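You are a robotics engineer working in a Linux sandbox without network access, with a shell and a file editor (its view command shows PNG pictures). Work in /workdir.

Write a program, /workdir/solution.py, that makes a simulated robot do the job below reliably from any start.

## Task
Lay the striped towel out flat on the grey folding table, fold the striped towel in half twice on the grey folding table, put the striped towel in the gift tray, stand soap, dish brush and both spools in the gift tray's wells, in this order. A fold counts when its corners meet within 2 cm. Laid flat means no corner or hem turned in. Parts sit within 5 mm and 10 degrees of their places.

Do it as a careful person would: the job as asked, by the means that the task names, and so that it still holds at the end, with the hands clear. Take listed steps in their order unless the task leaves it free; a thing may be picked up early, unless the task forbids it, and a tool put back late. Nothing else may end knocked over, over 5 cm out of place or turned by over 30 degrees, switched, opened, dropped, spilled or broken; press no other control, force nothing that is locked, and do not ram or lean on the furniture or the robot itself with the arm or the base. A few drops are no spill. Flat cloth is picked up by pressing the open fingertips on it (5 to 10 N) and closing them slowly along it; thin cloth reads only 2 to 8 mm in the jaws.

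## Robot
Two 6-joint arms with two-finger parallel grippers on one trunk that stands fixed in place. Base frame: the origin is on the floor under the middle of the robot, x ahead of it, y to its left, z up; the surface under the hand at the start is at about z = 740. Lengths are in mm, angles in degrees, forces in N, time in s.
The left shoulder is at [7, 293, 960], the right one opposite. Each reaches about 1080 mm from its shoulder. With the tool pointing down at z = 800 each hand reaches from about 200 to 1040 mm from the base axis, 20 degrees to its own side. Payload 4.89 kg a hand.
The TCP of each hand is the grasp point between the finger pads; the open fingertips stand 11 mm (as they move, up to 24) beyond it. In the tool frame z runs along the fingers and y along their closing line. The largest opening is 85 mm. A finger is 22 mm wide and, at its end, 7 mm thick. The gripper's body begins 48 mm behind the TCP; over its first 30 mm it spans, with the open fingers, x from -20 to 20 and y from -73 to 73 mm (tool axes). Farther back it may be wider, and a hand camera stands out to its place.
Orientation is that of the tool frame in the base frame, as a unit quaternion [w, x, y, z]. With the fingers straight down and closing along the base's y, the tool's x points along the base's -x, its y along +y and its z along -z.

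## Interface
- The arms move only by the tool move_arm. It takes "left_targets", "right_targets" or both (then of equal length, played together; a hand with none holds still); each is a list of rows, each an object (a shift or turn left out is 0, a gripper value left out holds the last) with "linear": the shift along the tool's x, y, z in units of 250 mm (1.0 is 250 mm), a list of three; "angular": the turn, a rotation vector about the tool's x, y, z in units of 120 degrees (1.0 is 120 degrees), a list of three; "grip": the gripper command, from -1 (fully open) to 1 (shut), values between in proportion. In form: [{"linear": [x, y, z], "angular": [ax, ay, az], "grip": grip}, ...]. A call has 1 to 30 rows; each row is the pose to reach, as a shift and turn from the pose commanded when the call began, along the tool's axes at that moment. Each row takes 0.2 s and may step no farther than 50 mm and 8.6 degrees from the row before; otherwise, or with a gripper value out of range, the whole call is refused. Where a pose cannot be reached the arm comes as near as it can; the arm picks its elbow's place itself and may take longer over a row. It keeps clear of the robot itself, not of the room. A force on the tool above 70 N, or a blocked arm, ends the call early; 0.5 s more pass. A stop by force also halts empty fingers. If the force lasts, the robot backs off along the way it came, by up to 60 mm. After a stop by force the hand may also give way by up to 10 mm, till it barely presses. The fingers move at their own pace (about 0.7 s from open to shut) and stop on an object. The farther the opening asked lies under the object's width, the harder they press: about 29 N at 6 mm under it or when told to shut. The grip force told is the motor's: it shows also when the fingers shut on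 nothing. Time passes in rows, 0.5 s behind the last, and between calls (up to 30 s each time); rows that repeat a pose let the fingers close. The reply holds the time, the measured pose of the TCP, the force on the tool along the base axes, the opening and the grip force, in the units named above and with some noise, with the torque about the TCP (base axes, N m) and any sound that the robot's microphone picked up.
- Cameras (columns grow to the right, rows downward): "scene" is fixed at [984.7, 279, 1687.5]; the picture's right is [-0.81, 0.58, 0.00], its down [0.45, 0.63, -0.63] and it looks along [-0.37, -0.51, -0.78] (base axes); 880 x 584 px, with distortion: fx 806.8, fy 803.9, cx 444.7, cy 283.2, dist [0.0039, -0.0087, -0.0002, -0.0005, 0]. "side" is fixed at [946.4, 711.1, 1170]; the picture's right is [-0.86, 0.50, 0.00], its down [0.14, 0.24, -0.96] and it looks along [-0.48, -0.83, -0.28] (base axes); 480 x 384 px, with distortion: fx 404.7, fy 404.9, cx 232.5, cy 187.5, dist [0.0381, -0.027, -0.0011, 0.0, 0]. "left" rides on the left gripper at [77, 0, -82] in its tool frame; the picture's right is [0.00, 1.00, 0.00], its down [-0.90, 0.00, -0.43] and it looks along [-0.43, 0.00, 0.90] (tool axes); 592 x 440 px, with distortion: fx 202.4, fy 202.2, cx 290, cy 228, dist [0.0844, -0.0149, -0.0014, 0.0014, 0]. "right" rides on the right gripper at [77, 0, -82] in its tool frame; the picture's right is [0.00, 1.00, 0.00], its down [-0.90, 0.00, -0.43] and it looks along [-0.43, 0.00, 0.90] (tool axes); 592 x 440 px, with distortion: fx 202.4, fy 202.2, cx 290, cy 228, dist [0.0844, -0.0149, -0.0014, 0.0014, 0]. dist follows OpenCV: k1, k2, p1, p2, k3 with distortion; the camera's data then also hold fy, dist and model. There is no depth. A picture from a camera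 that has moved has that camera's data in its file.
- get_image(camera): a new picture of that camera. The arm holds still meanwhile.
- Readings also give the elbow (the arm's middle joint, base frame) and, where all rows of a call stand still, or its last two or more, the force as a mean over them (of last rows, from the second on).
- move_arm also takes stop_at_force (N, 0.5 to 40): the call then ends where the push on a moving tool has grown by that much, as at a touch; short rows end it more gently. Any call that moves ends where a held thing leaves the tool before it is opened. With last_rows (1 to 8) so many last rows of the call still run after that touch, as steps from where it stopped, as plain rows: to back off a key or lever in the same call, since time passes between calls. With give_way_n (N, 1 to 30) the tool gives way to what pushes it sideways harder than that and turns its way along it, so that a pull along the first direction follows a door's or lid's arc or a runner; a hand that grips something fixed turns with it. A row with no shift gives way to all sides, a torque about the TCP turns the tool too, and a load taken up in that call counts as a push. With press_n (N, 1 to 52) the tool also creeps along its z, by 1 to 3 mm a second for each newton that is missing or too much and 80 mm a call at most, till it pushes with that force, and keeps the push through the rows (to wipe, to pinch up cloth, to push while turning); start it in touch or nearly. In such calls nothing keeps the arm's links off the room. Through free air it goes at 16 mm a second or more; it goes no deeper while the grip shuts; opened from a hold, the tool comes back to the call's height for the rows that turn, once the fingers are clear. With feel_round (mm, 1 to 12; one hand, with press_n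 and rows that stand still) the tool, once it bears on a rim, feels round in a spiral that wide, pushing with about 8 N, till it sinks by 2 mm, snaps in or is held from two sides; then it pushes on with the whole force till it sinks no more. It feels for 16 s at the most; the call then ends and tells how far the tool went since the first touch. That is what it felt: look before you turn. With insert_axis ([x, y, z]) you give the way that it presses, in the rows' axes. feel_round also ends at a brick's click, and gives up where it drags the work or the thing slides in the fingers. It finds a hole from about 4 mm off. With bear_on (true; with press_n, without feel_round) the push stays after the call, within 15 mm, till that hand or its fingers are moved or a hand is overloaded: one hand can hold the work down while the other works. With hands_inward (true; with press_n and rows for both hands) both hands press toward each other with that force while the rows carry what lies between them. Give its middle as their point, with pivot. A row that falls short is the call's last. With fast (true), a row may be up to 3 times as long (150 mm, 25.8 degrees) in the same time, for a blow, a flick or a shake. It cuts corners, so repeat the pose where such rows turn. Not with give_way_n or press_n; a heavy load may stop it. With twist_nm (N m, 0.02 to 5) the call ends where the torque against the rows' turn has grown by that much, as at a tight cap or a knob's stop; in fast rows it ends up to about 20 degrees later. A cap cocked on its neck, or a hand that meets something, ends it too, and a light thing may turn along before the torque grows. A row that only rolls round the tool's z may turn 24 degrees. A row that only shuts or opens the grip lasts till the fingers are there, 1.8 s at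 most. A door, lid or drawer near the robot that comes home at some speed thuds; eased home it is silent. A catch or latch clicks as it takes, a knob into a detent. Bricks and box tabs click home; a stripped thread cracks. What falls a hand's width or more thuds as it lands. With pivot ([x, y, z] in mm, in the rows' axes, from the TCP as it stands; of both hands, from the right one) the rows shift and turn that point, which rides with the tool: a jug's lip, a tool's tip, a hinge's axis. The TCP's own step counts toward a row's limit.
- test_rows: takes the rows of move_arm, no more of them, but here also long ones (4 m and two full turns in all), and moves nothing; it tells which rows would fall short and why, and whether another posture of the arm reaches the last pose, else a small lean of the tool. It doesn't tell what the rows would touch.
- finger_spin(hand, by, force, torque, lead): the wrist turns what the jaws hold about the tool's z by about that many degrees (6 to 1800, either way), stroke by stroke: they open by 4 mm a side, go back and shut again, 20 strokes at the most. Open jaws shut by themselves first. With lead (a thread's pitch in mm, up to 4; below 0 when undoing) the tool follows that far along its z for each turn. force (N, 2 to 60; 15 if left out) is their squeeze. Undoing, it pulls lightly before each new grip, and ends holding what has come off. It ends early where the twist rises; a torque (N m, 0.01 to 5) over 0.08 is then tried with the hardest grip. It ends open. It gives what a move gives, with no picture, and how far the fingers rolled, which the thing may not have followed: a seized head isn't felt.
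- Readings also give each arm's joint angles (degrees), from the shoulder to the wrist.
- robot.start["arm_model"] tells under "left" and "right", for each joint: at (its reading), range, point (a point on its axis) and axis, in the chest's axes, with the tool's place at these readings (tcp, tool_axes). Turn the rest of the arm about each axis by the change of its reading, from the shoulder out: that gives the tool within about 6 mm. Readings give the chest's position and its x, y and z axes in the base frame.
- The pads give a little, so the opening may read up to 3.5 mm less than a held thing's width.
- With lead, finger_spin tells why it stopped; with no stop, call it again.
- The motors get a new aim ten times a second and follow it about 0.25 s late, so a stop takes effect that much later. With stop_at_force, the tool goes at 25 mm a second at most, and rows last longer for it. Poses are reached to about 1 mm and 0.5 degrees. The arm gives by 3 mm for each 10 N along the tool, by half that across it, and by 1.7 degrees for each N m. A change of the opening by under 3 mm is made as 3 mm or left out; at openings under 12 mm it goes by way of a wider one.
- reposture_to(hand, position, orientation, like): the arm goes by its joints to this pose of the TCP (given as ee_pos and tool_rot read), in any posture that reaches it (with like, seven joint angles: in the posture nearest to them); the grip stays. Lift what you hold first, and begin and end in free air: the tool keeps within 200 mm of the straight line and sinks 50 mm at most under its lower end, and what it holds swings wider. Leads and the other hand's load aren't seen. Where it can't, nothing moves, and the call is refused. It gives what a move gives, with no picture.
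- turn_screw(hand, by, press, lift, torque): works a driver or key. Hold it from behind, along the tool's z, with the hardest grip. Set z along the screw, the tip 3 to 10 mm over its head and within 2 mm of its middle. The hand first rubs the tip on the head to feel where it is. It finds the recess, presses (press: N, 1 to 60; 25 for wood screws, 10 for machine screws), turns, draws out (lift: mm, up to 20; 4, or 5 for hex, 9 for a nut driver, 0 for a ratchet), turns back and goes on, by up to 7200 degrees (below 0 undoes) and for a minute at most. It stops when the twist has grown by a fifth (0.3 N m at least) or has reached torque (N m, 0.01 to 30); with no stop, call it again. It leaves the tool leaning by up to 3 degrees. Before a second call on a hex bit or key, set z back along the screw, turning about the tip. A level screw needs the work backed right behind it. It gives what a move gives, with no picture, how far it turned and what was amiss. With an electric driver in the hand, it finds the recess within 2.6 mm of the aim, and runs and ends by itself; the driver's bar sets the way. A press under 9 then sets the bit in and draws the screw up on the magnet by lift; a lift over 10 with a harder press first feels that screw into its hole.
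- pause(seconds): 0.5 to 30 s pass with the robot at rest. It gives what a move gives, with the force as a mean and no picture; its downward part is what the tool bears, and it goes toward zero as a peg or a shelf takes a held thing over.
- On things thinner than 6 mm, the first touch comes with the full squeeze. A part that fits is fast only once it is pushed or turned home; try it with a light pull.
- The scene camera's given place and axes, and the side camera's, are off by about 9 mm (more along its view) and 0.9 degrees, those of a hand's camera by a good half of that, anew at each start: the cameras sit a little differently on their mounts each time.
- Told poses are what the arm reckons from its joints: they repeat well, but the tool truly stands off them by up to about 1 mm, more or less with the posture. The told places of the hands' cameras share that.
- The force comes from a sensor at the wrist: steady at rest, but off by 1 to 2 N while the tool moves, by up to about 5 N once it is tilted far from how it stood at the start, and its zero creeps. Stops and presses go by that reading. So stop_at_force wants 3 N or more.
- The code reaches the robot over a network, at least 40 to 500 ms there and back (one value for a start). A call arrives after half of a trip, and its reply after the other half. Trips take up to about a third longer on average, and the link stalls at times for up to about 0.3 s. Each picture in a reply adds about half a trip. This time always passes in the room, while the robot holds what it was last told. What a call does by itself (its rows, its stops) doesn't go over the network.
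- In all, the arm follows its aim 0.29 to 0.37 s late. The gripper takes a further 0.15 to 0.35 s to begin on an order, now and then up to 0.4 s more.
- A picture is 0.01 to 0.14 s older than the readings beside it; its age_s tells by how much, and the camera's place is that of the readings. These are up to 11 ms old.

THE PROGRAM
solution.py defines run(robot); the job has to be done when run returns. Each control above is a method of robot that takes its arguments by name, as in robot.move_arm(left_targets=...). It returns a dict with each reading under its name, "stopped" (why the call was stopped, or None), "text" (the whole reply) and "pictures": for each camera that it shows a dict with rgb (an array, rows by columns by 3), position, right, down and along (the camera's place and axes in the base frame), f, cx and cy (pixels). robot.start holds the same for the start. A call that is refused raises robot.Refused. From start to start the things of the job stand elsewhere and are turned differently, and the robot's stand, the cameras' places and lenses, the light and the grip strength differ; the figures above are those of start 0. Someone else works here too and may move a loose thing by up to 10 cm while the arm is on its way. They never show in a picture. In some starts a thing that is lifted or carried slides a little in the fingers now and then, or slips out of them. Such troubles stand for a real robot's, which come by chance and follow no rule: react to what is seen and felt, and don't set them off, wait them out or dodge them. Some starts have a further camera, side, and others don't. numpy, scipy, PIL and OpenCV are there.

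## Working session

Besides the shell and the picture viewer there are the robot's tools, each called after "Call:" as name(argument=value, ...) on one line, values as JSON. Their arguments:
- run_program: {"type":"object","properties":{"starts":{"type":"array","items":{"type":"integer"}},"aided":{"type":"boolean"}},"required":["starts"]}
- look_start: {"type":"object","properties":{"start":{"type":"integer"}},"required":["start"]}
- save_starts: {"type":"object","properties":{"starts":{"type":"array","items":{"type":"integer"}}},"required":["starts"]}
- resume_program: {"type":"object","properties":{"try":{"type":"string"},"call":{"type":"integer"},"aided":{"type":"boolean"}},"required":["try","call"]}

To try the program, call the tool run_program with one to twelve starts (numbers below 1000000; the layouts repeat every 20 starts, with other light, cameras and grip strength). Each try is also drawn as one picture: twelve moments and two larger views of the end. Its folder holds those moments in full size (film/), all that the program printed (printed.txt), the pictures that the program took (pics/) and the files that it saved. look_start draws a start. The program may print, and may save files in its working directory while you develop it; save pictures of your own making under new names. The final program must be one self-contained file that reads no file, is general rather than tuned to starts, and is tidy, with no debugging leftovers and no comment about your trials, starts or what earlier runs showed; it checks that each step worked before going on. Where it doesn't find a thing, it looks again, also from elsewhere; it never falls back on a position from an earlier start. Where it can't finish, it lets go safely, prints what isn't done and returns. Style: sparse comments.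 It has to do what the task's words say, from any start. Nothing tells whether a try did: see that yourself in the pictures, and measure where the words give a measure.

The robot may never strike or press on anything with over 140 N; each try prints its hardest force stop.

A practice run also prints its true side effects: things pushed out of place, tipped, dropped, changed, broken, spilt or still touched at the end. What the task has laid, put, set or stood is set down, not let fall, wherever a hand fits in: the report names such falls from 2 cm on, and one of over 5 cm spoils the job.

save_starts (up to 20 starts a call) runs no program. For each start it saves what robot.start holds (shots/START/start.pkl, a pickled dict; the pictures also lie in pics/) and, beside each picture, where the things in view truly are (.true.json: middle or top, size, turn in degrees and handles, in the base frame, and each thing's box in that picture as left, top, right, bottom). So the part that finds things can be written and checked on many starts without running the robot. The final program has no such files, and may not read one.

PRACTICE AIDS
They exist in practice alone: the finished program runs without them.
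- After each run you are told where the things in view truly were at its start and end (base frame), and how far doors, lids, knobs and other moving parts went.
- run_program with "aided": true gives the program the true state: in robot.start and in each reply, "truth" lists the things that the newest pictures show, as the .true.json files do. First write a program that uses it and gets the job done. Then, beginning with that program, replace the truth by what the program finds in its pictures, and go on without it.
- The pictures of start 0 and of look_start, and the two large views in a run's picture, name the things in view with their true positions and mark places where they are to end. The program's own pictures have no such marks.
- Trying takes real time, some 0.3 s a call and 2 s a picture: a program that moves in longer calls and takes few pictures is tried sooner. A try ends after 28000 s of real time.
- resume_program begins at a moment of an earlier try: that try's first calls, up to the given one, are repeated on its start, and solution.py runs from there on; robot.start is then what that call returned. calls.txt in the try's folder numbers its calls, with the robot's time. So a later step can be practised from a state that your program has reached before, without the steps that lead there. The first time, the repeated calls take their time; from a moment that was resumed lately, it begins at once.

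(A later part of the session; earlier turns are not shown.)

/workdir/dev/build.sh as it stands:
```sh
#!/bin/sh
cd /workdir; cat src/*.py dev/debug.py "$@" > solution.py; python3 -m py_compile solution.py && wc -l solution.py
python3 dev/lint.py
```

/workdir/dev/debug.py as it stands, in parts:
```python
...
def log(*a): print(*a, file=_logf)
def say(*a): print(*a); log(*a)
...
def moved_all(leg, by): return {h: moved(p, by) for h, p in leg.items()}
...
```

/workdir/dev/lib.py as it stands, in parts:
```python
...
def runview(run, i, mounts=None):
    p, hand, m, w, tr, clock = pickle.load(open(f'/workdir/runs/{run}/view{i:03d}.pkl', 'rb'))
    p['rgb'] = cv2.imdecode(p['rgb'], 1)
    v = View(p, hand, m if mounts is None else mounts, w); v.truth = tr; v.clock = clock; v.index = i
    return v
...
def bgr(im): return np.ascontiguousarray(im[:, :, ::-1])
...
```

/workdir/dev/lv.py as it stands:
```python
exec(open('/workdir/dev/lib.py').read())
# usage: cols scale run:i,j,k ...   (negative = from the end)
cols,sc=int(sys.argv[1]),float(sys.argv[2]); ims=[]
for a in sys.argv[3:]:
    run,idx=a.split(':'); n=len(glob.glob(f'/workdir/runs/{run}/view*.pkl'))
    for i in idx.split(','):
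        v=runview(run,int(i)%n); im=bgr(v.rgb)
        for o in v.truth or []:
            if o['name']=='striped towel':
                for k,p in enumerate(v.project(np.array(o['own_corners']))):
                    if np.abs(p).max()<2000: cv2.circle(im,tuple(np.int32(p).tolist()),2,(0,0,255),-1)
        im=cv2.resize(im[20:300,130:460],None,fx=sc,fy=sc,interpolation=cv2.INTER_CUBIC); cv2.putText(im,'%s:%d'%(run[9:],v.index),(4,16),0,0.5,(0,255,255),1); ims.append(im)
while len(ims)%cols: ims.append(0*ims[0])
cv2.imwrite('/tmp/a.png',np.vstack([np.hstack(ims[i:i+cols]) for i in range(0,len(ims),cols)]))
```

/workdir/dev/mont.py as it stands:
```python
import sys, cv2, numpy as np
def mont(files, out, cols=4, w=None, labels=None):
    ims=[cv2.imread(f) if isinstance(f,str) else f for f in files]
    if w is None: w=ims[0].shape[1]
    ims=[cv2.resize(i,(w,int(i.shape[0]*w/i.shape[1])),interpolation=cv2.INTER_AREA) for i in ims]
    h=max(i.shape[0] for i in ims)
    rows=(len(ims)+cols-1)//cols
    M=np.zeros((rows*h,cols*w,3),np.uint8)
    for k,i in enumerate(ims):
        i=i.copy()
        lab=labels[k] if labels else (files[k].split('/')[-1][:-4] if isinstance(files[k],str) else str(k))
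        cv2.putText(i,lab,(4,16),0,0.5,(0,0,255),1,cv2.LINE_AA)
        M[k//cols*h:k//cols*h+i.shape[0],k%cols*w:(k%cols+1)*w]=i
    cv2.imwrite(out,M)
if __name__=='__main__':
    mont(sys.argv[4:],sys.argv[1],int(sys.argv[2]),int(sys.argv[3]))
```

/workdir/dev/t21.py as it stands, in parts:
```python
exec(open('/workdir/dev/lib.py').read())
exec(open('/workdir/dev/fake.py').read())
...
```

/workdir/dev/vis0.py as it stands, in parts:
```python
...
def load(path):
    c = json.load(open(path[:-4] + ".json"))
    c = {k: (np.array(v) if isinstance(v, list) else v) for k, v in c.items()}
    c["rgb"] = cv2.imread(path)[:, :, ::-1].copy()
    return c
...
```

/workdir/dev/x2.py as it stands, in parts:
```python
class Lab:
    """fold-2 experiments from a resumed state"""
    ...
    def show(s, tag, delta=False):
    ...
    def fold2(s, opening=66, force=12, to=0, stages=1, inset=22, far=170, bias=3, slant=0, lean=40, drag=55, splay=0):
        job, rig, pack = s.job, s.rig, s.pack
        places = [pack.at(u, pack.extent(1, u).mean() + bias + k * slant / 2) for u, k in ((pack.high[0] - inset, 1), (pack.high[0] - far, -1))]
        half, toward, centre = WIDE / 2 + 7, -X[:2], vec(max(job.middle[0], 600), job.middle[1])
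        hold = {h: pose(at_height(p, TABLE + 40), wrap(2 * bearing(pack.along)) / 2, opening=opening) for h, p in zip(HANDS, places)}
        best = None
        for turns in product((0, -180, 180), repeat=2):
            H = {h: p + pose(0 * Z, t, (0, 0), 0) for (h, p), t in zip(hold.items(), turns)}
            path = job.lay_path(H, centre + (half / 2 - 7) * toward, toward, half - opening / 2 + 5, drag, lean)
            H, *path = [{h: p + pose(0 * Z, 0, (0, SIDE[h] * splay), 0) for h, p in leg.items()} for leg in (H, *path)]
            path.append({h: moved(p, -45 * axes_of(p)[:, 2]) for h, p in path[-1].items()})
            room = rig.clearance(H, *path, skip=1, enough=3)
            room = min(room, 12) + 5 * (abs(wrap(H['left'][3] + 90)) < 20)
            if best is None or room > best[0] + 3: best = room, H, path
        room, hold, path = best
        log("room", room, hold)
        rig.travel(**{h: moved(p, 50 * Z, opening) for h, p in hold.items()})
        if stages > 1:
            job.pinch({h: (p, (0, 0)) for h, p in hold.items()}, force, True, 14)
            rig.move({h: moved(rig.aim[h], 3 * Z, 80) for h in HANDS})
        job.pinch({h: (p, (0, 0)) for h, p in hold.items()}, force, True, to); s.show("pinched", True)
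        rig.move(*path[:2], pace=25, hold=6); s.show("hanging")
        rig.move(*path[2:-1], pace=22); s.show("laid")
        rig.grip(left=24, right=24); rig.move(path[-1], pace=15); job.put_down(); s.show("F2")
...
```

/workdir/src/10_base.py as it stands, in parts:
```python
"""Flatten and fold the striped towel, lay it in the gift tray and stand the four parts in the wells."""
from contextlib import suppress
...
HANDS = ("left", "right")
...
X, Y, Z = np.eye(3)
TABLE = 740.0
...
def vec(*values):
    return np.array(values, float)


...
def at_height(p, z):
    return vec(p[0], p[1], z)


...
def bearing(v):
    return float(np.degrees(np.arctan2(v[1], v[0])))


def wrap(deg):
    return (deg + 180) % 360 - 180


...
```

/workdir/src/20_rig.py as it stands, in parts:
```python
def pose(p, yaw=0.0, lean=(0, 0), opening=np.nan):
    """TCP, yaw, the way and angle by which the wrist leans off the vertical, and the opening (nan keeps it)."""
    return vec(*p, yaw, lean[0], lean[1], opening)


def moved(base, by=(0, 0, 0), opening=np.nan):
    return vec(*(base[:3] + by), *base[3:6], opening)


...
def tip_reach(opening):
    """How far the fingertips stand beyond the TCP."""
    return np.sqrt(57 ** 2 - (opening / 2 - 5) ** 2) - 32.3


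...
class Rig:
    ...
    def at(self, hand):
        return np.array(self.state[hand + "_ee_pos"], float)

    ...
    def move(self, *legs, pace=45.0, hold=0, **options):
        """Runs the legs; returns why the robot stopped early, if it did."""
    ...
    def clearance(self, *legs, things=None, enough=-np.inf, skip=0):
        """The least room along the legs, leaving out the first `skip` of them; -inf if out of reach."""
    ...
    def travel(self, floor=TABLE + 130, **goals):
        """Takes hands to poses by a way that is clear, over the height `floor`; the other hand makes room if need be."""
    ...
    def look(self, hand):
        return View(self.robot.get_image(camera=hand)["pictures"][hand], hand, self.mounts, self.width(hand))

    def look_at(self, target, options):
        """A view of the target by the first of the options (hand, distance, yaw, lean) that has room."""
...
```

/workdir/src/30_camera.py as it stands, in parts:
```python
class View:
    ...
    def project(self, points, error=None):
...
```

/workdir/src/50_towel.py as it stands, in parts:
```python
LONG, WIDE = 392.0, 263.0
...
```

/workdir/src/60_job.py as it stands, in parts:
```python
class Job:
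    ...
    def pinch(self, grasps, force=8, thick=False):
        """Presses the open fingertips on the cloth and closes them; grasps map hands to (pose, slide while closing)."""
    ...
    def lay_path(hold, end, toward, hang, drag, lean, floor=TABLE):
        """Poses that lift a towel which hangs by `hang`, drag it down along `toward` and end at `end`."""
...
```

```bash
cd /workdir && python3 dev/lv.py 4 1.4 051_start68:29,31,32,33 051_start69:41,43,44,45 051_start67:106,108,109,110
```

```text
(no output)
```

View /tmp/a.png

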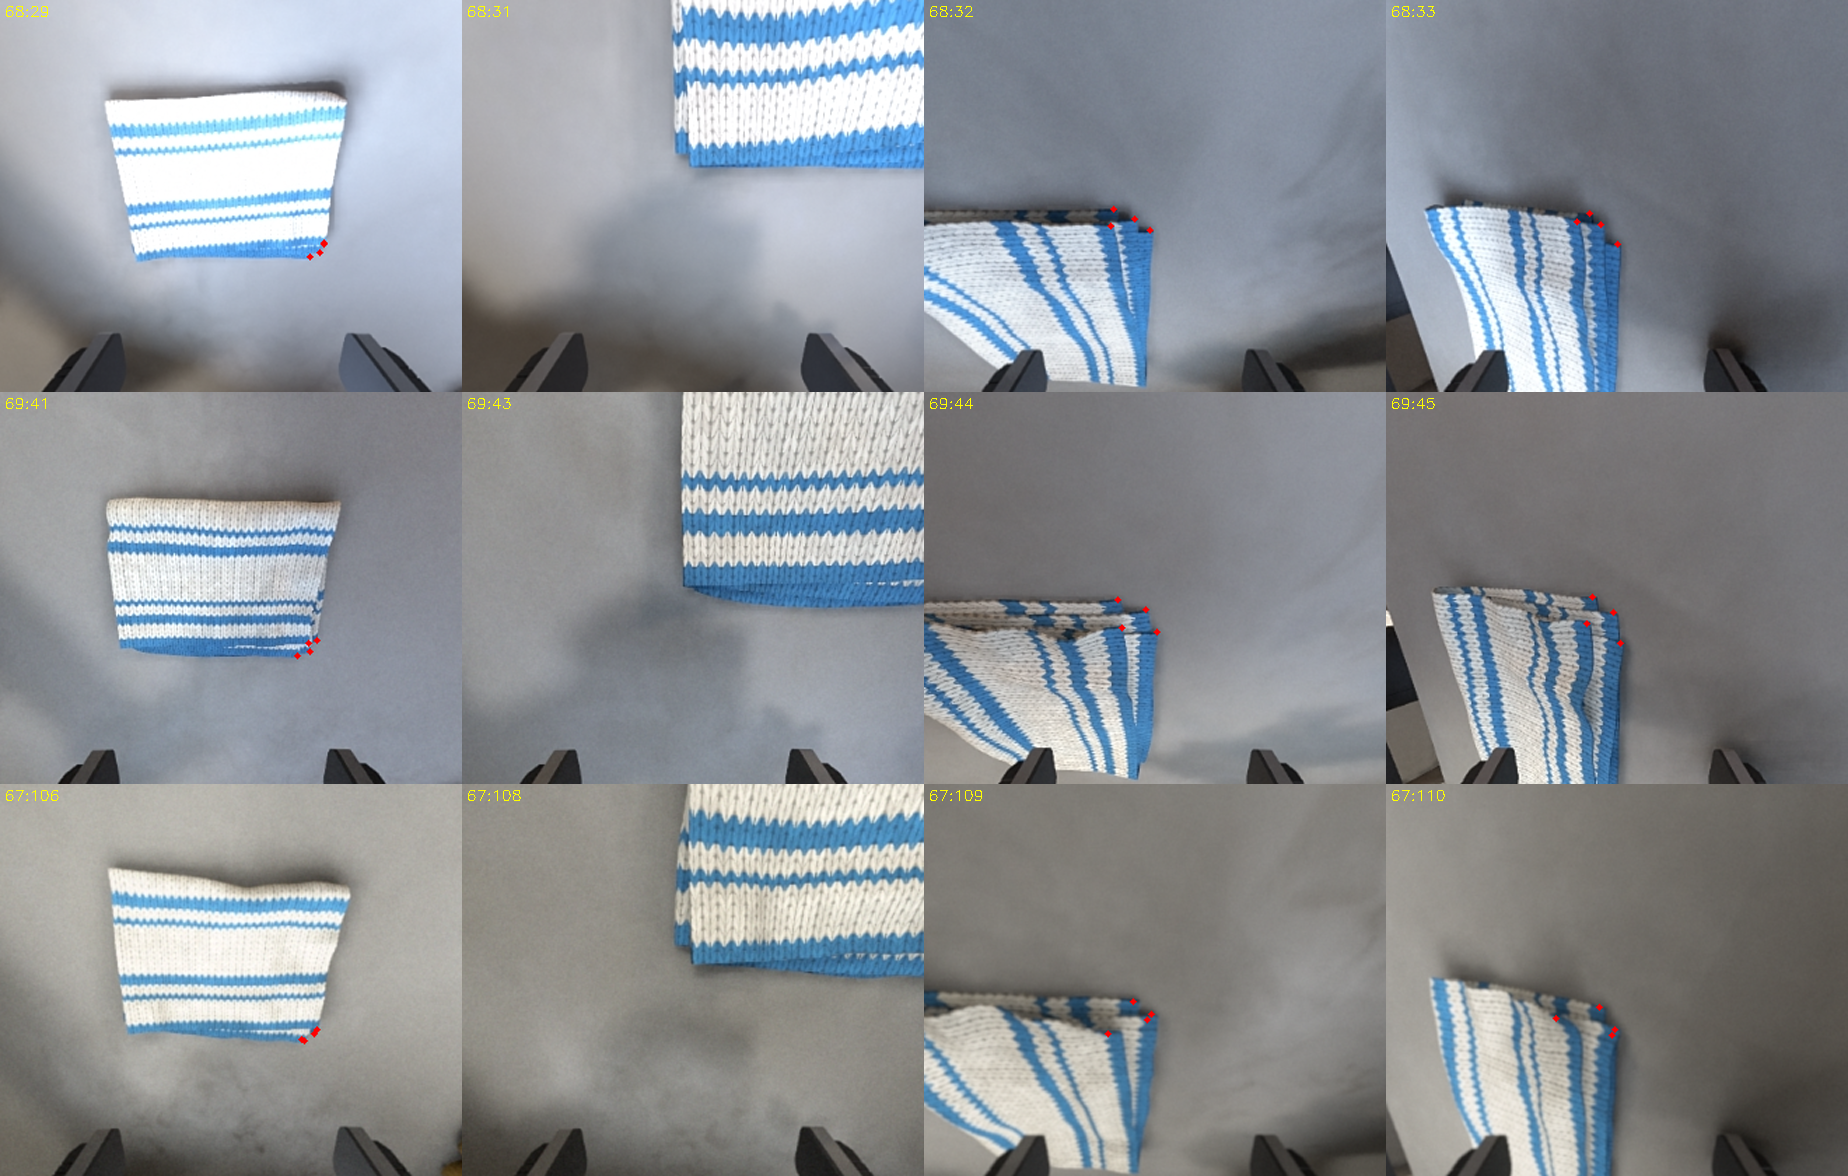

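```bash
cd /workdir && cat > dev/f6.py <<'E'
import sys,re,glob,numpy as np
np.set_printoptions(suppress=True,precision=0,linewidth=200)
print("F1 du dv | pinch pull-in OB IB IT OT | w pinch, hang, laid (L/R) | laid: nestB T ev eu duB duT | final nestB T ev eu duB duT | xy 3d")
for run in sys.argv[1:]:
  for d in sorted(glob.glob('/workdir/runs/%s*'%run)):
    L=open(d+'/log.txt').read().split('\n'); flat=F=None; st={}; par=''
    for n,l in enumerate(L):
        if l.startswith('PARAM'): par=l[6:]
        m=re.match(r'TOWEL (?:\d+s )?(FLAT|F1|F2|pinched|laid) (\[\[.*?\]\])',l)
        if not m: continue
        tag,C=m.group(1),np.array(eval(m.group(2)),float)
        if tag=='FLAT': flat=C; F=None
        elif tag=='F1': F=C; st={}
        elif F is None: continue
        elif tag!='F2': st[tag]=C; st[tag+'n']=n
        elif 'laid' in st:
            if flat is not None: top=(0,3) if flat[0,1]>flat[1,1] else (1,2)
            else: top=(0,3) if F[[0,3],2].sum()>F[[1,2],2].sum() else (1,2)
            low=(1,2) if top==(0,3) else (0,3)
            t=sorted(top,key=lambda i:F[i,0]); l_=sorted(low,key=lambda i:F[i,0]); o=[t[0],l_[0],l_[1],t[1]]
            A=F[o]; P=st['pinched'][o]-A
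            def dec(B): return "%3.0f %3.0f %4.0f %3.0f %3.0f %3.0f"%(B[1,0]-B[0,0],B[2,0]-B[3,0],(B[2,0]+B[3,0]-B[0,0]-B[1,0])/2,(B[2,1]+B[3,1]-B[0,1]-B[1,1])/2,B[0,1]-B[1,1],B[3,1]-B[2,1])
            W=[re.findall(r' w([\d.]+)',L[k]) for k in (st['pinchedn']-1,st['pinchedn']+1,st['laidn']-1)]
            B=C[o]; dd=B[:,None]-B
            print(d[-11:].replace('start',''),"%3.0f%3.0f %3.0f%3.0f"%(A[0,1]-A[1,1],A[3,1]-A[2,1],A[1,0]-A[0,0],A[3,0]-A[2,0]),'|',"%3.0f %3.0f %3.0f %3.0f"%tuple(np.abs(P[:,0])),'|',' '.join('%4s/%-4s'%tuple(w) for w in W if len(w)==2),'|',dec(st['laid'][o]),'|',dec(B),'| %3.0f %3.0f'%(np.linalg.norm(dd[...,:2],axis=2).max(),np.linalg.norm(dd,axis=2).max()),par)
E
python3 dev/f6.py 031 04 051; python3 dev/f4.py 031 044 | cut -c1-100
```

```text
F1 du dv | pinch pull-in OB IB IT OT | w pinch, hang, laid (L/R) | laid: nestB T ev eu duB duT | final nestB T ev eu duB duT | xy 3d
/031_0   0  3   4 -6 |  32  32  28  31 |  6.5/4.4   6.0/3.6   4.8/3.2  |   5  14   -2   0   3   1 |   5  14   -0   0   3   1 |  14  16 
/031_1   2  5   3 -2 |  34  33  27  29 |  5.3/5.5   5.3/3.7   4.4/3.7  |   9  16   -2  -8   6   9 |   8  16   -1  -8   6   9 |  19  20 
031_11  -4  3  -2 -1 |  34  34  30  30 |  5.3/3.6   4.8/3.1   4.8/3.1  |   9   0   -8  -4   0   7 |   8   1   -8  -4   0   7 |  13  14 
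031_12   3  4   1 -2 |  34  34  26  30 |  4.0/7.3   4.0/3.5   4.0/3.5  |  17  13    4  -8   9   1 |  17  13    3  -7   9   1 |  22  22 
/031_3   4 -2  -9 10 |  31  30  28  30 |  6.3/4.0   4.4/4.0   4.4/3.6  |  22   2  -14  21   8   8 |  22   2  -14  21   9   7 |  39  39 
/031_6   1  1  -1 -2 |  33  33  36  41 |  4.3/8.8   4.3/3.6   4.3/3.6  |  18   4   -6  -6  11  -4 |  18   5   -6  -7  11  -3 |  21  21 
/031_8   0  4   1 -7 |  33  33  37  34 |  4.0/4.0   4.0/3.6   4.0/3.6  |  17  13   -2  -9   8   2 |  17  14   -2 -10   8   3 |  21  21 
044_40  11  0 -11  8 |  56  56  45  52 |  8.4/6.8   6.8/5.2   6.8/4.8  |  20   2   -2  10   9   3 |  20   2   -2  10   9   3 |  22  22 
044_46   0  3   2 -2 |  43  41  30  36 |  5.8/6.7   5.1/5.8   5.1/5.8  |   9  12   14 -10   2   0 |  10  12   14 -10   2  -1 |  27  27 
044_48   3  2  -2  1 |  36  37  35  35 | 10.8/9.2  10.0/8.8  10.4/8.8  | -14  93   48 -10  84 103 | -14  93   48 -10  84 103 | 139 139 
044_63   1 -3  -8  2 |  39  44  33  35 |  8.2/6.1   7.5/4.8   7.1/4.8  |  14   8    4  -8   1   7 |  14   8    4  -8   1   7 |  19  19 
044_73   2  5   3 -2 |  50  50  41  50 |  7.2/6.5   6.0/6.0   6.0/6.0  |  14  15   -2   2   5   8 |  13  14   -0   2   5   7 |  16  20 
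045_51   0  1   5 -5 |  57  57  50  57 |  8.7/7.1   8.1/6.5  |   6  14   -2  -6   3  -1 |   5  15   -2  -6   3   0 |  15  17 
046_51   0  1   5 -5 |  30  30  28  32 |  5.9/3.7   4.0/3.7  |   7  12    4  -1   2   2 |   7  13    5  -1   2   2 |  15  17 
049_51   0  1   5 -5 |  27  27  32  35 |  8.4/8.1   2.5/3.7  |  32  74   25   9  79  67 |  31  74   24  10  79  68 | 100 101 
051_61   0  4   3  0 |  37  34  27  35 |  8.9/5.9   6.7/3.3   6.7/3.3  |  34  32    2  -6  23   8 |  35  32    2  -6  23  10 |  42  42 2.5 4.5 1.5 78 10
051_61   6  2   3  0 |  36  35  33  40 |  4.4/3.7   4.4/3.7   4.1/3.3  |  14   9  -14   8   9  -1 |  13  10  -14   9   9  -1 |  28  30 4 4.5 1.5 66 10
051_62   5  4  -6  4 |  34  32  30  31 |  9.9/9.7   9.2/9.2   3.3/9.2  | -38  22   17  14 125 108 | -37  23   17  14 125 109 | 133 133 2.5 3.5 3.5 78 10
051_64   5  1  -7  2 |  35  32  30  33 |  8.9/8.9   4.1/3.3   4.1/3.3  |  21   5  -13   2   6   5 |  21   5  -13   2   6   4 |  27  30 4 3.5 3.5 78 10
051_65   2 -2  -6  5 |  34  30  30  32 |  9.8/3.9   7.4/3.9   4.3/3.9  |  38  11  -10  10  16   8 |  36  11  -10  11  19   9 |  42  43 4 4.5 1.5 78 10
051_65   4  3  -7  5 |  34  32  30  32 |  9.8/10.9  9.4/10.9  9.4/10.5 |  17  64   24  -5  89  97 |  16  66   21  -4  88 100 | 120 120 2.5 4.5 1.5 78 10
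051_66   1 -1   3 -5 |  27  28  24  25 | 12.4/4.0   4.8/4.0   4.4/3.6  |  14  12   15  -5   4   2 |  14  12   15  -5   4   2 |  29  29 2.5 3.5 3.5 66 10
051_67   6  2   9 -8 |  34  31  28  34 |  8.4/3.6   6.0/3.3   4.8/3.3  |   7  19   -5  -1  12   6 |   6  18   -4   0  12   6 |  19  26 4 4.5 1.5 78 10
051_68   3  0   3 -3 |  29  28  30  30 |  8.4/6.0   7.6/3.6   4.0/3.6  |  16  10   -4   4  12   1 |  16  10   -4   4  12   1 |  20  21 2.5 4.5 1.5 66 10
051_68  -3  7 -10  3 |  33  32  31  32 |  9.6/4.0   9.2/3.6   2.8/3.6  |  11  52   16 -12  53  82 |  10  52   17 -12  52  81 |  96  97 4 3.5 3.5 78 10
051_69   2  6   3 -5 |  33  32  30  34 |  8.3/3.2   7.9/3.2   4.7/3.2  |  12  17    2 -12   6   8 |  12  16    3 -12   6   8 |  25  26 2.5 4.5 1.5 78 10
051_69  -1  1   0  1 |  31  24  34  34 |  4.0/4.0   4.0/3.6   4.0/3.6  |  28   0   -8   4  11   2 |  28   0   -8   4  11   1 |  30  30 4 3.5 3.5 66 10
051_71   6  0  -7  7 |  30  28  27  27 |  3.7/4.1   3.7/3.7   3.7/3.7  |  20  -2   -1   8   7   2 |  20  -2   -1   7   7   1 |  21  21 2.5 4.5 1.5 66 10
051_71  15  1  -3  5 |  34  29  31  34 |  8.5/7.8   8.5/6.3   3.0/6.3  |  12  62   25 -10  63  75 |  12  61   26 -10  63  74 | 100 100 4 4.5 1.5 78 10
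051_74   5 -1  -9  6 |  29  28  24  32 |  4.3/4.8   4.3/4.1   4.1/3.6  |  -6  16   30  13  -6  16 |  -6  14   31  12  -7  14 |  41  41 4 3.5 3.5 66 10
051_75  12  6   7 -5 |  32  29  23  24 |  4.4/6.1   4.4/3.7   4.4/3.7  |   2  12   13  -2  12   8 |   1  13   13  -2  12   8 |  23  23 4 4.5 1.5 66 10
               F1 du n/f, dv n/f | nest B T | ev eu | du B T | z OB IB IT OT | xy 3d
031_0             0   3    4  -6 |   5  14 |  -0   0 |   3   1 |   0  0  1  8 |  14  16
031_1             2   5    3  -2 |   8  16 |  -1  -8 |   6   9 |   0  0  4  6 |  19  20
031_11           -4   3   -2  -1 |   8   1 |  -8  -4 |   0   7 |   0  1  5  6 |  13  14
031_12            3   4    1  -2 |  17  13 |   3  -7 |   9   1 |   6  1  2 11 |  22  22
031_3             4  -2   -9  10 |  22   2 | -14  21 |   9   7 |   0  0  0  4 |  39  39
031_6             1   1   -1  -2 |  18   5 |  -6  -7 |  11  -3 |   0  0  4  7 |  21  21
031_8             0   4    1  -7 |  17  14 |  -2 -10 |   8   3 |   4  8  7 19 |  21  21
044_40 4         11   0  -11   8 |  20   2 |  -2  10 |   9   3 |   0  0  4  4 |  22  22
044_46 2          0   3    2  -2 |  10  12 |  14 -10 |   2  -1 |   0  2  0 10 |  27  27
044_48 2          3   2   -2   1 | -14  93 |  48 -10 |  84 103 |   0  0  0  2 | 139 139
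044_51 0          0   0    5  -5 |   1  10 |  80  76 |  -4   0 |   1  0  0  9 | 116 116
044_63 5          1  -3   -8   2 |  14   8 |   4  -8 |   1   7 |   1  0  2 17 |  19  19
044_73 1          2   5    3  -2 |  13  14 |  -0   2 |   5   7 |   0  0  2 12 |  16  20
mean              2   2   -2  -0 |  14   9 |  -1  -2 |   6   4 |   1  1  3  9 |  21  22
sd                4   3    5   5 |   5   5 |   7   9 |   4   4 |   2  2  2  5 |   7   6
```

```bash
cd /workdir && cat > dev/f7.py <<'E'
import sys,re,glob,numpy as np
np.set_printoptions(suppress=True,precision=0,linewidth=200)
for run in sys.argv[1:]:
  for d in sorted(glob.glob('/workdir/runs/%s*'%run)):
    T=open(d+'/log.txt').read(); out=[]; flat=None
    for m in re.finditer(r'TOWEL (?:\d+s )?(FLAT|F1|flatten \d+ [\d.]+) (\[\[.*?\]\]) open ([\d.]+) top ([\d.]+)',T):
        C=np.array(eval(m.group(2)),float); D=np.linalg.norm(C[:,None]-C,axis=2)
        if m.group(1)=='F1' and flat is not None:
            a=unit=(C[0]-C[3])[:2]; a=a/np.linalg.norm(a)
            out.append('F1(%.0f,%.0f)'%((C[0]-C[1])[:2]@a,(C[3]-C[2])[:2]@a))
        elif m.group(1)=='FLAT': flat=C; out.append('[%.0f %.0f t%.0f]'%(D[0,2]-472,D[1,3]-472,float(m.group(4))-740))
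        elif float(m.group(3))>0.95: out.append('%.0f/%.0f'%(D[0,2]-472,D[1,3]-472))
    print(d[-11:],*out)
E
python3 dev/f7.py 031 044 051
```

```text
/031_start0 0/-12 [5 1 t7] F1(6,4)
/031_start1 -4/-2 [3 5 t7] F1(3,2)
031_start10
031_start11 4/-13 [-2 0 t13] F1(2,-1)
031_start12 4/-14 5/-8 -0/-8 [1 3 t7] F1(1,2)
/031_start3 [5 -0 t8] F1(9,10)
/031_start4 2/-75 7/-58 7/-53 6/-50 7/-53 5/-51 4/-57 6/-61 6/-55 7/-53 7/-54 7/-58 6/-61 7/-54 7/-56 7/-55 7/-55 5/-55 7/-54
/031_start6 -2/-8 [-0 6 t8] F1(-1,2)
/031_start7 1/-11
/031_start8 [-1 -1 t10] F1(1,7)
044_start40 1/-8 [5 -2 t9] F1(11,8) F1(11,8)
044_start41
044_start46 -2/-10 [-3 3 t8] F1(3,2) F1(2,2)
044_start48 -1/2 [-1 2 t6] F1(-1,-2) F1(-1,-2)
044_start51 3/-15 [4 1 t7] F1(5,5) F1(5,5)
044_start55 -0/-19 [0 -6 t14] F1(7,11)
044_start57 -1/-13 [1 -3 t9] F1(1,5)
044_start59 1/-10 [-0 4 t7] F1(2,4)
044_start63 [1 -2 t9] F1(1,8) F1(2,8)
044_start70
044_start72 1/-7 [4 -2 t9] F1(5,4)
044_start73 [2 3 t7] F1(3,2) F1(3,2)
051_start60 [1 3 t11] F1(-1,7)
051_start61 0/-17 [-2 1 t9] F1(3,0) [3 -1 t8] F1(3,0)
051_start62 -1/-9 [3 0 t8] F1(4,6)
051_start64 4/-9 [4 1 t12] F1(2,7)
051_start65 3/-3 [5 0 t8] F1(5,6) -2/-16 [5 -3 t8] F1(7,5)
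051_start66 [4 3 t8] F1(3,5) -5/3 [8 -1 t7]
051_start67 -2/-44 [2 -9 t12] F1(8,9)
051_start68 9/-11 [8 1 t6] F1(3,3) 2/-7 [5 -4 t11] F1(10,3)
051_start69 3/-16 [1 3 t7] F1(3,5) -5/4 [0 4 t7] F1(0,-1)
051_start71 0/-18 [3 -2 t11] F1(7,7) -5/-12 [5 3 t7] F1(5,3)
051_start74 0/-0 [4 1 t7] F1(9,6) -1/-34
051_start75 -1/-10 [1 -8 t11] F1(5,7)
```

```bash
cd /workdir && ls runs/04[5-9]*/x_* runs/050*/x_* 2>/dev/null; python3 - <<'E'
exec(open('/workdir/dev/lib.py').read())
import re
ims=[]
for s,k in ((61,0),(64,0),(65,0),(71,0),(74,0),(75,0)):
    run='051_start%d'%s
    i=int(re.findall(r'F2VIEWS (\d+)',open(f'runs/{run}/log.txt').read())[k])
    v=runview(run,i+4); im=bgr(v.rgb)
    for o in v.truth or []:
        if o['name']=='striped towel':
            for k,p in enumerate(v.project(np.array(o['own_corners']))): cv2.circle(im,tuple(np.int32(p).tolist()),1,(0,0,255),-1)
    im=cv2.resize(im[130:290,140:350],None,fx=3,fy=3,interpolation=cv2.INTER_CUBIC); cv2.putText(im,run,(4,16),0,0.5,(0,255,255),1); ims.append(im)
cv2.imwrite('/tmp/a.png',np.vstack([np.hstack(ims[:3]),np.hstack(ims[3:])]))
E
```

```text
runs/046_start51/x_F2.png
runs/046_start51/x_hanging.png
runs/046_start51/x_laid.png
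runs/046_start51/x_pinched.png
runs/046_start51/x_side.png
runs/050_start51/x_side.png
```

View /tmp/a.png

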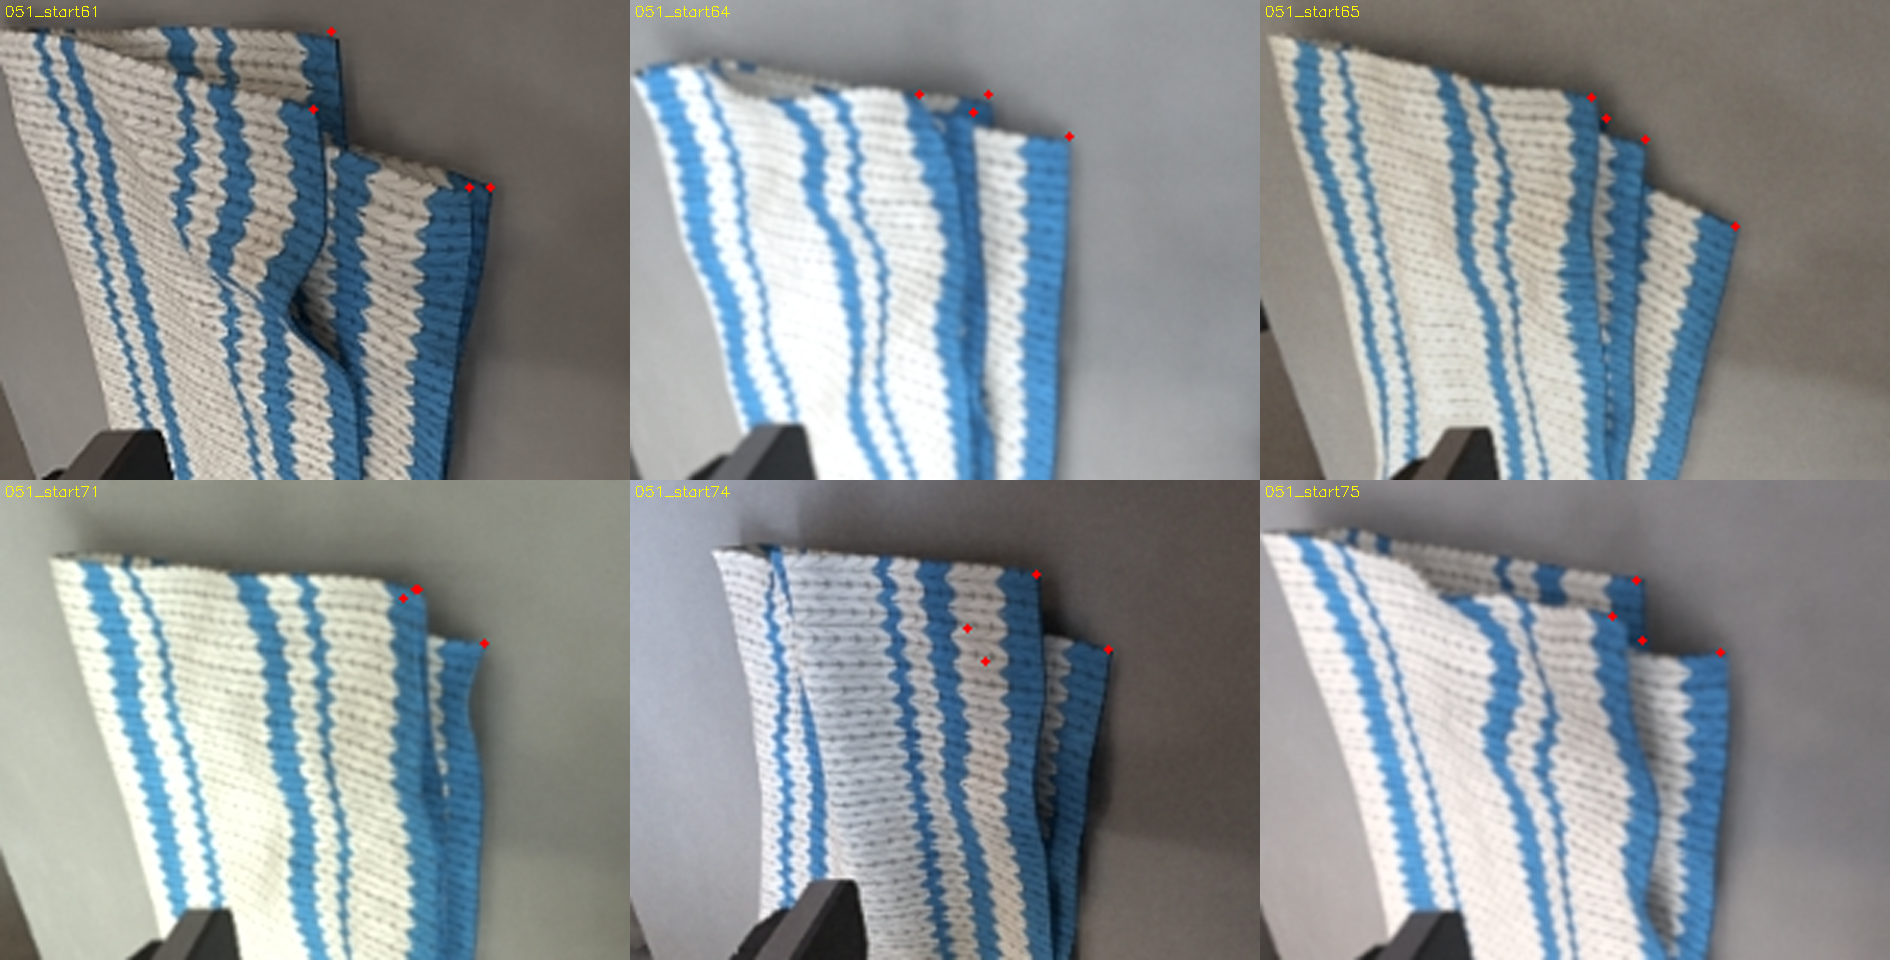

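```bash
cd /workdir && python3 - <<'E'
import glob,pickle,numpy as np
D=[];seen=set()
for f in glob.glob('runs/0[345]*/view*[02468].pkl'):
    try: t=pickle.load(open(f,'rb'))[4]
    except Exception: continue
    for o in t or []:
        if o['name']=='striped towel' and 'own_corners' in o:
            k=str(o['own_corners'])
            if k in seen: continue
            seen.add(k)
            d=np.linalg.norm(np.array(o['corners'])[:,None]-np.array(o['own_corners']),axis=2).min(1)
            if o['lies_open']>0.75: D+=d[(d>3)&(d<140)].tolist()
h,_=np.histogram(D,np.arange(0,141,2)); print(len(D)); print(*['%d:%d'%(2*i,c) for i,c in enumerate(h) if c])
E
```

```text
258
8:1 10:13 12:38 14:7 16:3 20:3 22:5 24:20 26:28 28:21 30:5 32:7 34:13 36:10 38:18 40:26 42:11 44:3 46:4 48:6 50:1 52:1 54:3 58:1 60:1 66:2 68:2 70:1 74:1 80:1 82:1 88:1
```

```bash
cd /workdir && sed -i 's/force, True, 14)/force, True)/; s/force, True, to); s.show/force, True); s.show/' dev/x2.py && cat >> dev/x2.py <<'E'
def zig(s, w=60, force=10, margin=12, press=5, inset=22, far=170, arc=48, short=0, hover=0):
    job, rig, pack = s.job, s.rig, s.pack
    C0 = s.last.copy(); hem = min(C0[2:, :2] @ pack.across)
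    places = [pack.at(pack.high[0] - k, hem - margin - w / 2) for k in (inset, far)]
    yaw = wrap(2 * bearing(pack.along)) / 2
    hold = {h: pose(at_height(p, TABLE + 40), (yaw % 180) - 180 * (h == "left"), opening=w) for h, p in zip(HANDS, places)}
    offset = (C0[2:, :2].mean(0) - places[0]) @ np.c_[pack.across, pack.along]
    free = WIDE - margin - w
    path = job.lay_path(hold, vec(690 - free, job.middle[1]), -X[:2], free + 5, 55, 0)
    path[-1] = moved_all(path[-1], 12 * Z)
    log("room", rig.clearance(hold, *path, skip=1), hold)
    rig.travel(**{h: moved(p, 50 * Z, w) for h, p in hold.items()})
    job.pinch({h: (p, (0, 0)) for h, p in hold.items()}, force, True); s.show("pinched", True)
    rig.move(*path[:2], pace=25, hold=4); s.show("hanging")
    rig.move(*path[2:], pace=22); s.show("laid")
    rig.move(moved_all({h: rig.aim[h] for h in HANDS}, vec(45, 0, arc - 22)), pace=12); C = s.show("mid")
    if s.pics: cv2.imwrite("x_mid_r.png", bgr(rig.look("right").rgb))
    goal = C[:2, :2].mean(0) - offset - (w / 2 + short, 0)
    by = goal - rig.aim["left"][:2]
    end = {h: pose(at_height(rig.aim[h][:2] + by, TABLE + 25 + 8), rig.aim[h][3]) for h in HANDS}
    rig.move(moved_all(end, vec(-22, 0, arc - 14)), moved_all(end, vec(-6, 0, 14)), end, pace=10); s.show("down")
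    if press: rig.move({h: moved(rig.aim[h]) for h in HANDS}, hold=5, press_n=press)
    rig.move(*({h: moved(rig.aim[h], vec(k / 2, 0, tip_reach(k) - tip_reach(0) + hover), k) for h in HANDS} for k in np.linspace(16, w, 5)), **({"press_n": press} if press else {})); s.show("opened")
    rig.move({h: moved(rig.aim[h], 90 * Z) for h in HANDS}); s.show("F2")
Lab.zig = zig
def side(s, name="x_side.png"):
    c = s.last[:, :2].mean(0)
    v = s.rig.look_at(vec(c[0] - 60, c[1], 745), [("left", d, -90, (0, k)) for d in (125, 140) for k in (35, 25, 10)])
    if v: cv2.imwrite(name, bgr(v.rgb))
Lab.side = side
E
cat > dev/e18.py <<'E'
def run(robot):
    lab = Lab(robot); lab.pics = True
    lab.zig(); lab.side(); say("real %.0f" % (time.time() - lab.t0))
E
sh dev/build.sh dev/x2.py dev/e18.py
```

```text
1577 solution.py
ATTR? self second 1172
```

Call:
resume_program(try="044_start51", call=98, aided=true)

```text
start 51: the program ran to its end; ended at 233 s after 24 calls; force stops 0; side effects: none; picture: runs/052_start51/film.png
truly, at the start (base frame, mm): striped towel middle [518.0, 6.0, 762.0], its own corners [[488.0, 132.0, 741.0], [568.0, 45.0, 741.0], [446.0, -28.0, 750.0], [547.0, 80.0, 774.0]], 25% lying open; grey folding table top [688.0, 103.0, 740.0], turned -90.0 degrees; gift tray top [508.0, -262.0, 745.0], turned -90.0 degrees; round soap middle [736.0, -474.0, 757.0], turned -164.0 degrees; dish brush middle [517.0, -532.0, 771.0], turned -169.0 degrees; yarn spool middle [383.0, -456.0, 765.0], turned 178.0 degrees; yarn spool middle [502.0, -453.0, 765.0], turned -135.0 degrees; gift tray middle [542.0, -262.0, 752.0], turned -90.0 degrees
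truly, at the end (base frame, mm): striped towel middle [617.0, 122.0, 746.0], its own corners [[686.0, 223.0, 741.0], [696.0, 214.0, 741.0], [597.0, 206.0, 745.0], [658.0, 215.0, 746.0]], 27% lying open; grey folding table top [688.0, 103.0, 740.0], turned -90.0 degrees; gift tray top [508.0, -262.0, 745.0], turned -90.0 degrees; round soap middle [736.0, -474.0, 757.0], turned -164.0 degrees; dish brush middle [517.0, -532.0, 771.0], turned -169.0 degrees; yarn spool middle [383.0, -456.0, 765.0], turned 178.0 degrees; yarn spool middle [502.0, -453.0, 765.0], turned -135.0 degrees; gift tray middle [542.0, -262.0, 752.0], turned -90.0 degrees; yellow baby jumper middle [878.0, 479.0, 765.0], its own corners (two of the hem, then the upper outer ends) [[837.0, 550.0, 742.0], [944.0, 368.0, 745.0], [929.0, 508.0, 744.0], [921.0, 507.0, 741.0]], the middle of its top edge [915.0, 535.0, 755.0], 21% lying open
truly, parts that move: right window handle turns from 0 (shut) to 90 (open) degrees: 0 at the start, 0 to 0 on the way, 0 at the end
pinched   [[26,2,0],[26,2,0],[-30,1,0],[-28,-2,-3]]  top 28 w 5.6 5.6
hanging   [[-22,2,0],[-2,2,0],[14,-7,163],[9,2,191]] xy 37 3d 193 top 250 w 3.7 5.6
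laid      [[77,7,0],[87,-3,0],[-71,-6,3],[-92,1,13]] xy 179 3d 180 top 47 w 3.7 5.6
mid       [[58,7,0],[69,-3,0],[-61,-6,12],[-67,3,40]] xy 136 3d 142 top 74 w 3.7 5.6
down      [[34,7,0],[44,-3,0],[-54,-6,3],[-23,2,5]] xy 98 3d 98 top 34 w 3.7 5.6
opened    [[26,8,0],[36,0,0],[-62,-8,1],[0,0,5]] xy 99 3d 99 top 24 w 60.8 60.5
F2        [[27,8,0],[37,0,0],[-62,-8,4],[-1,0,5]] xy 99 3d 99 top 25 w 60.5 60.5
real 153
```

```bash
cd /workdir && cat > dev/xs.py <<'E'
import sys,glob,cv2,numpy as np,os
fs=sorted(glob.glob('/workdir/runs/%s*/x_*.png'%sys.argv[1]),key=os.path.getmtime); ims=[]
for f in fs:
    im=cv2.imread(f)[:400,40:552].copy(); cv2.putText(im,os.path.basename(f),(4,16),0,0.5,(0,255,255),1); ims.append(im)
c=min(4,len(ims))
while len(ims)%c: ims.append(0*ims[0])
cv2.imwrite('/tmp/a.png',np.vstack([np.hstack(ims[i:i+c]) for i in range(0,len(ims),c)]))
E
python3 dev/xs.py 052
```

```text
(no output)
```

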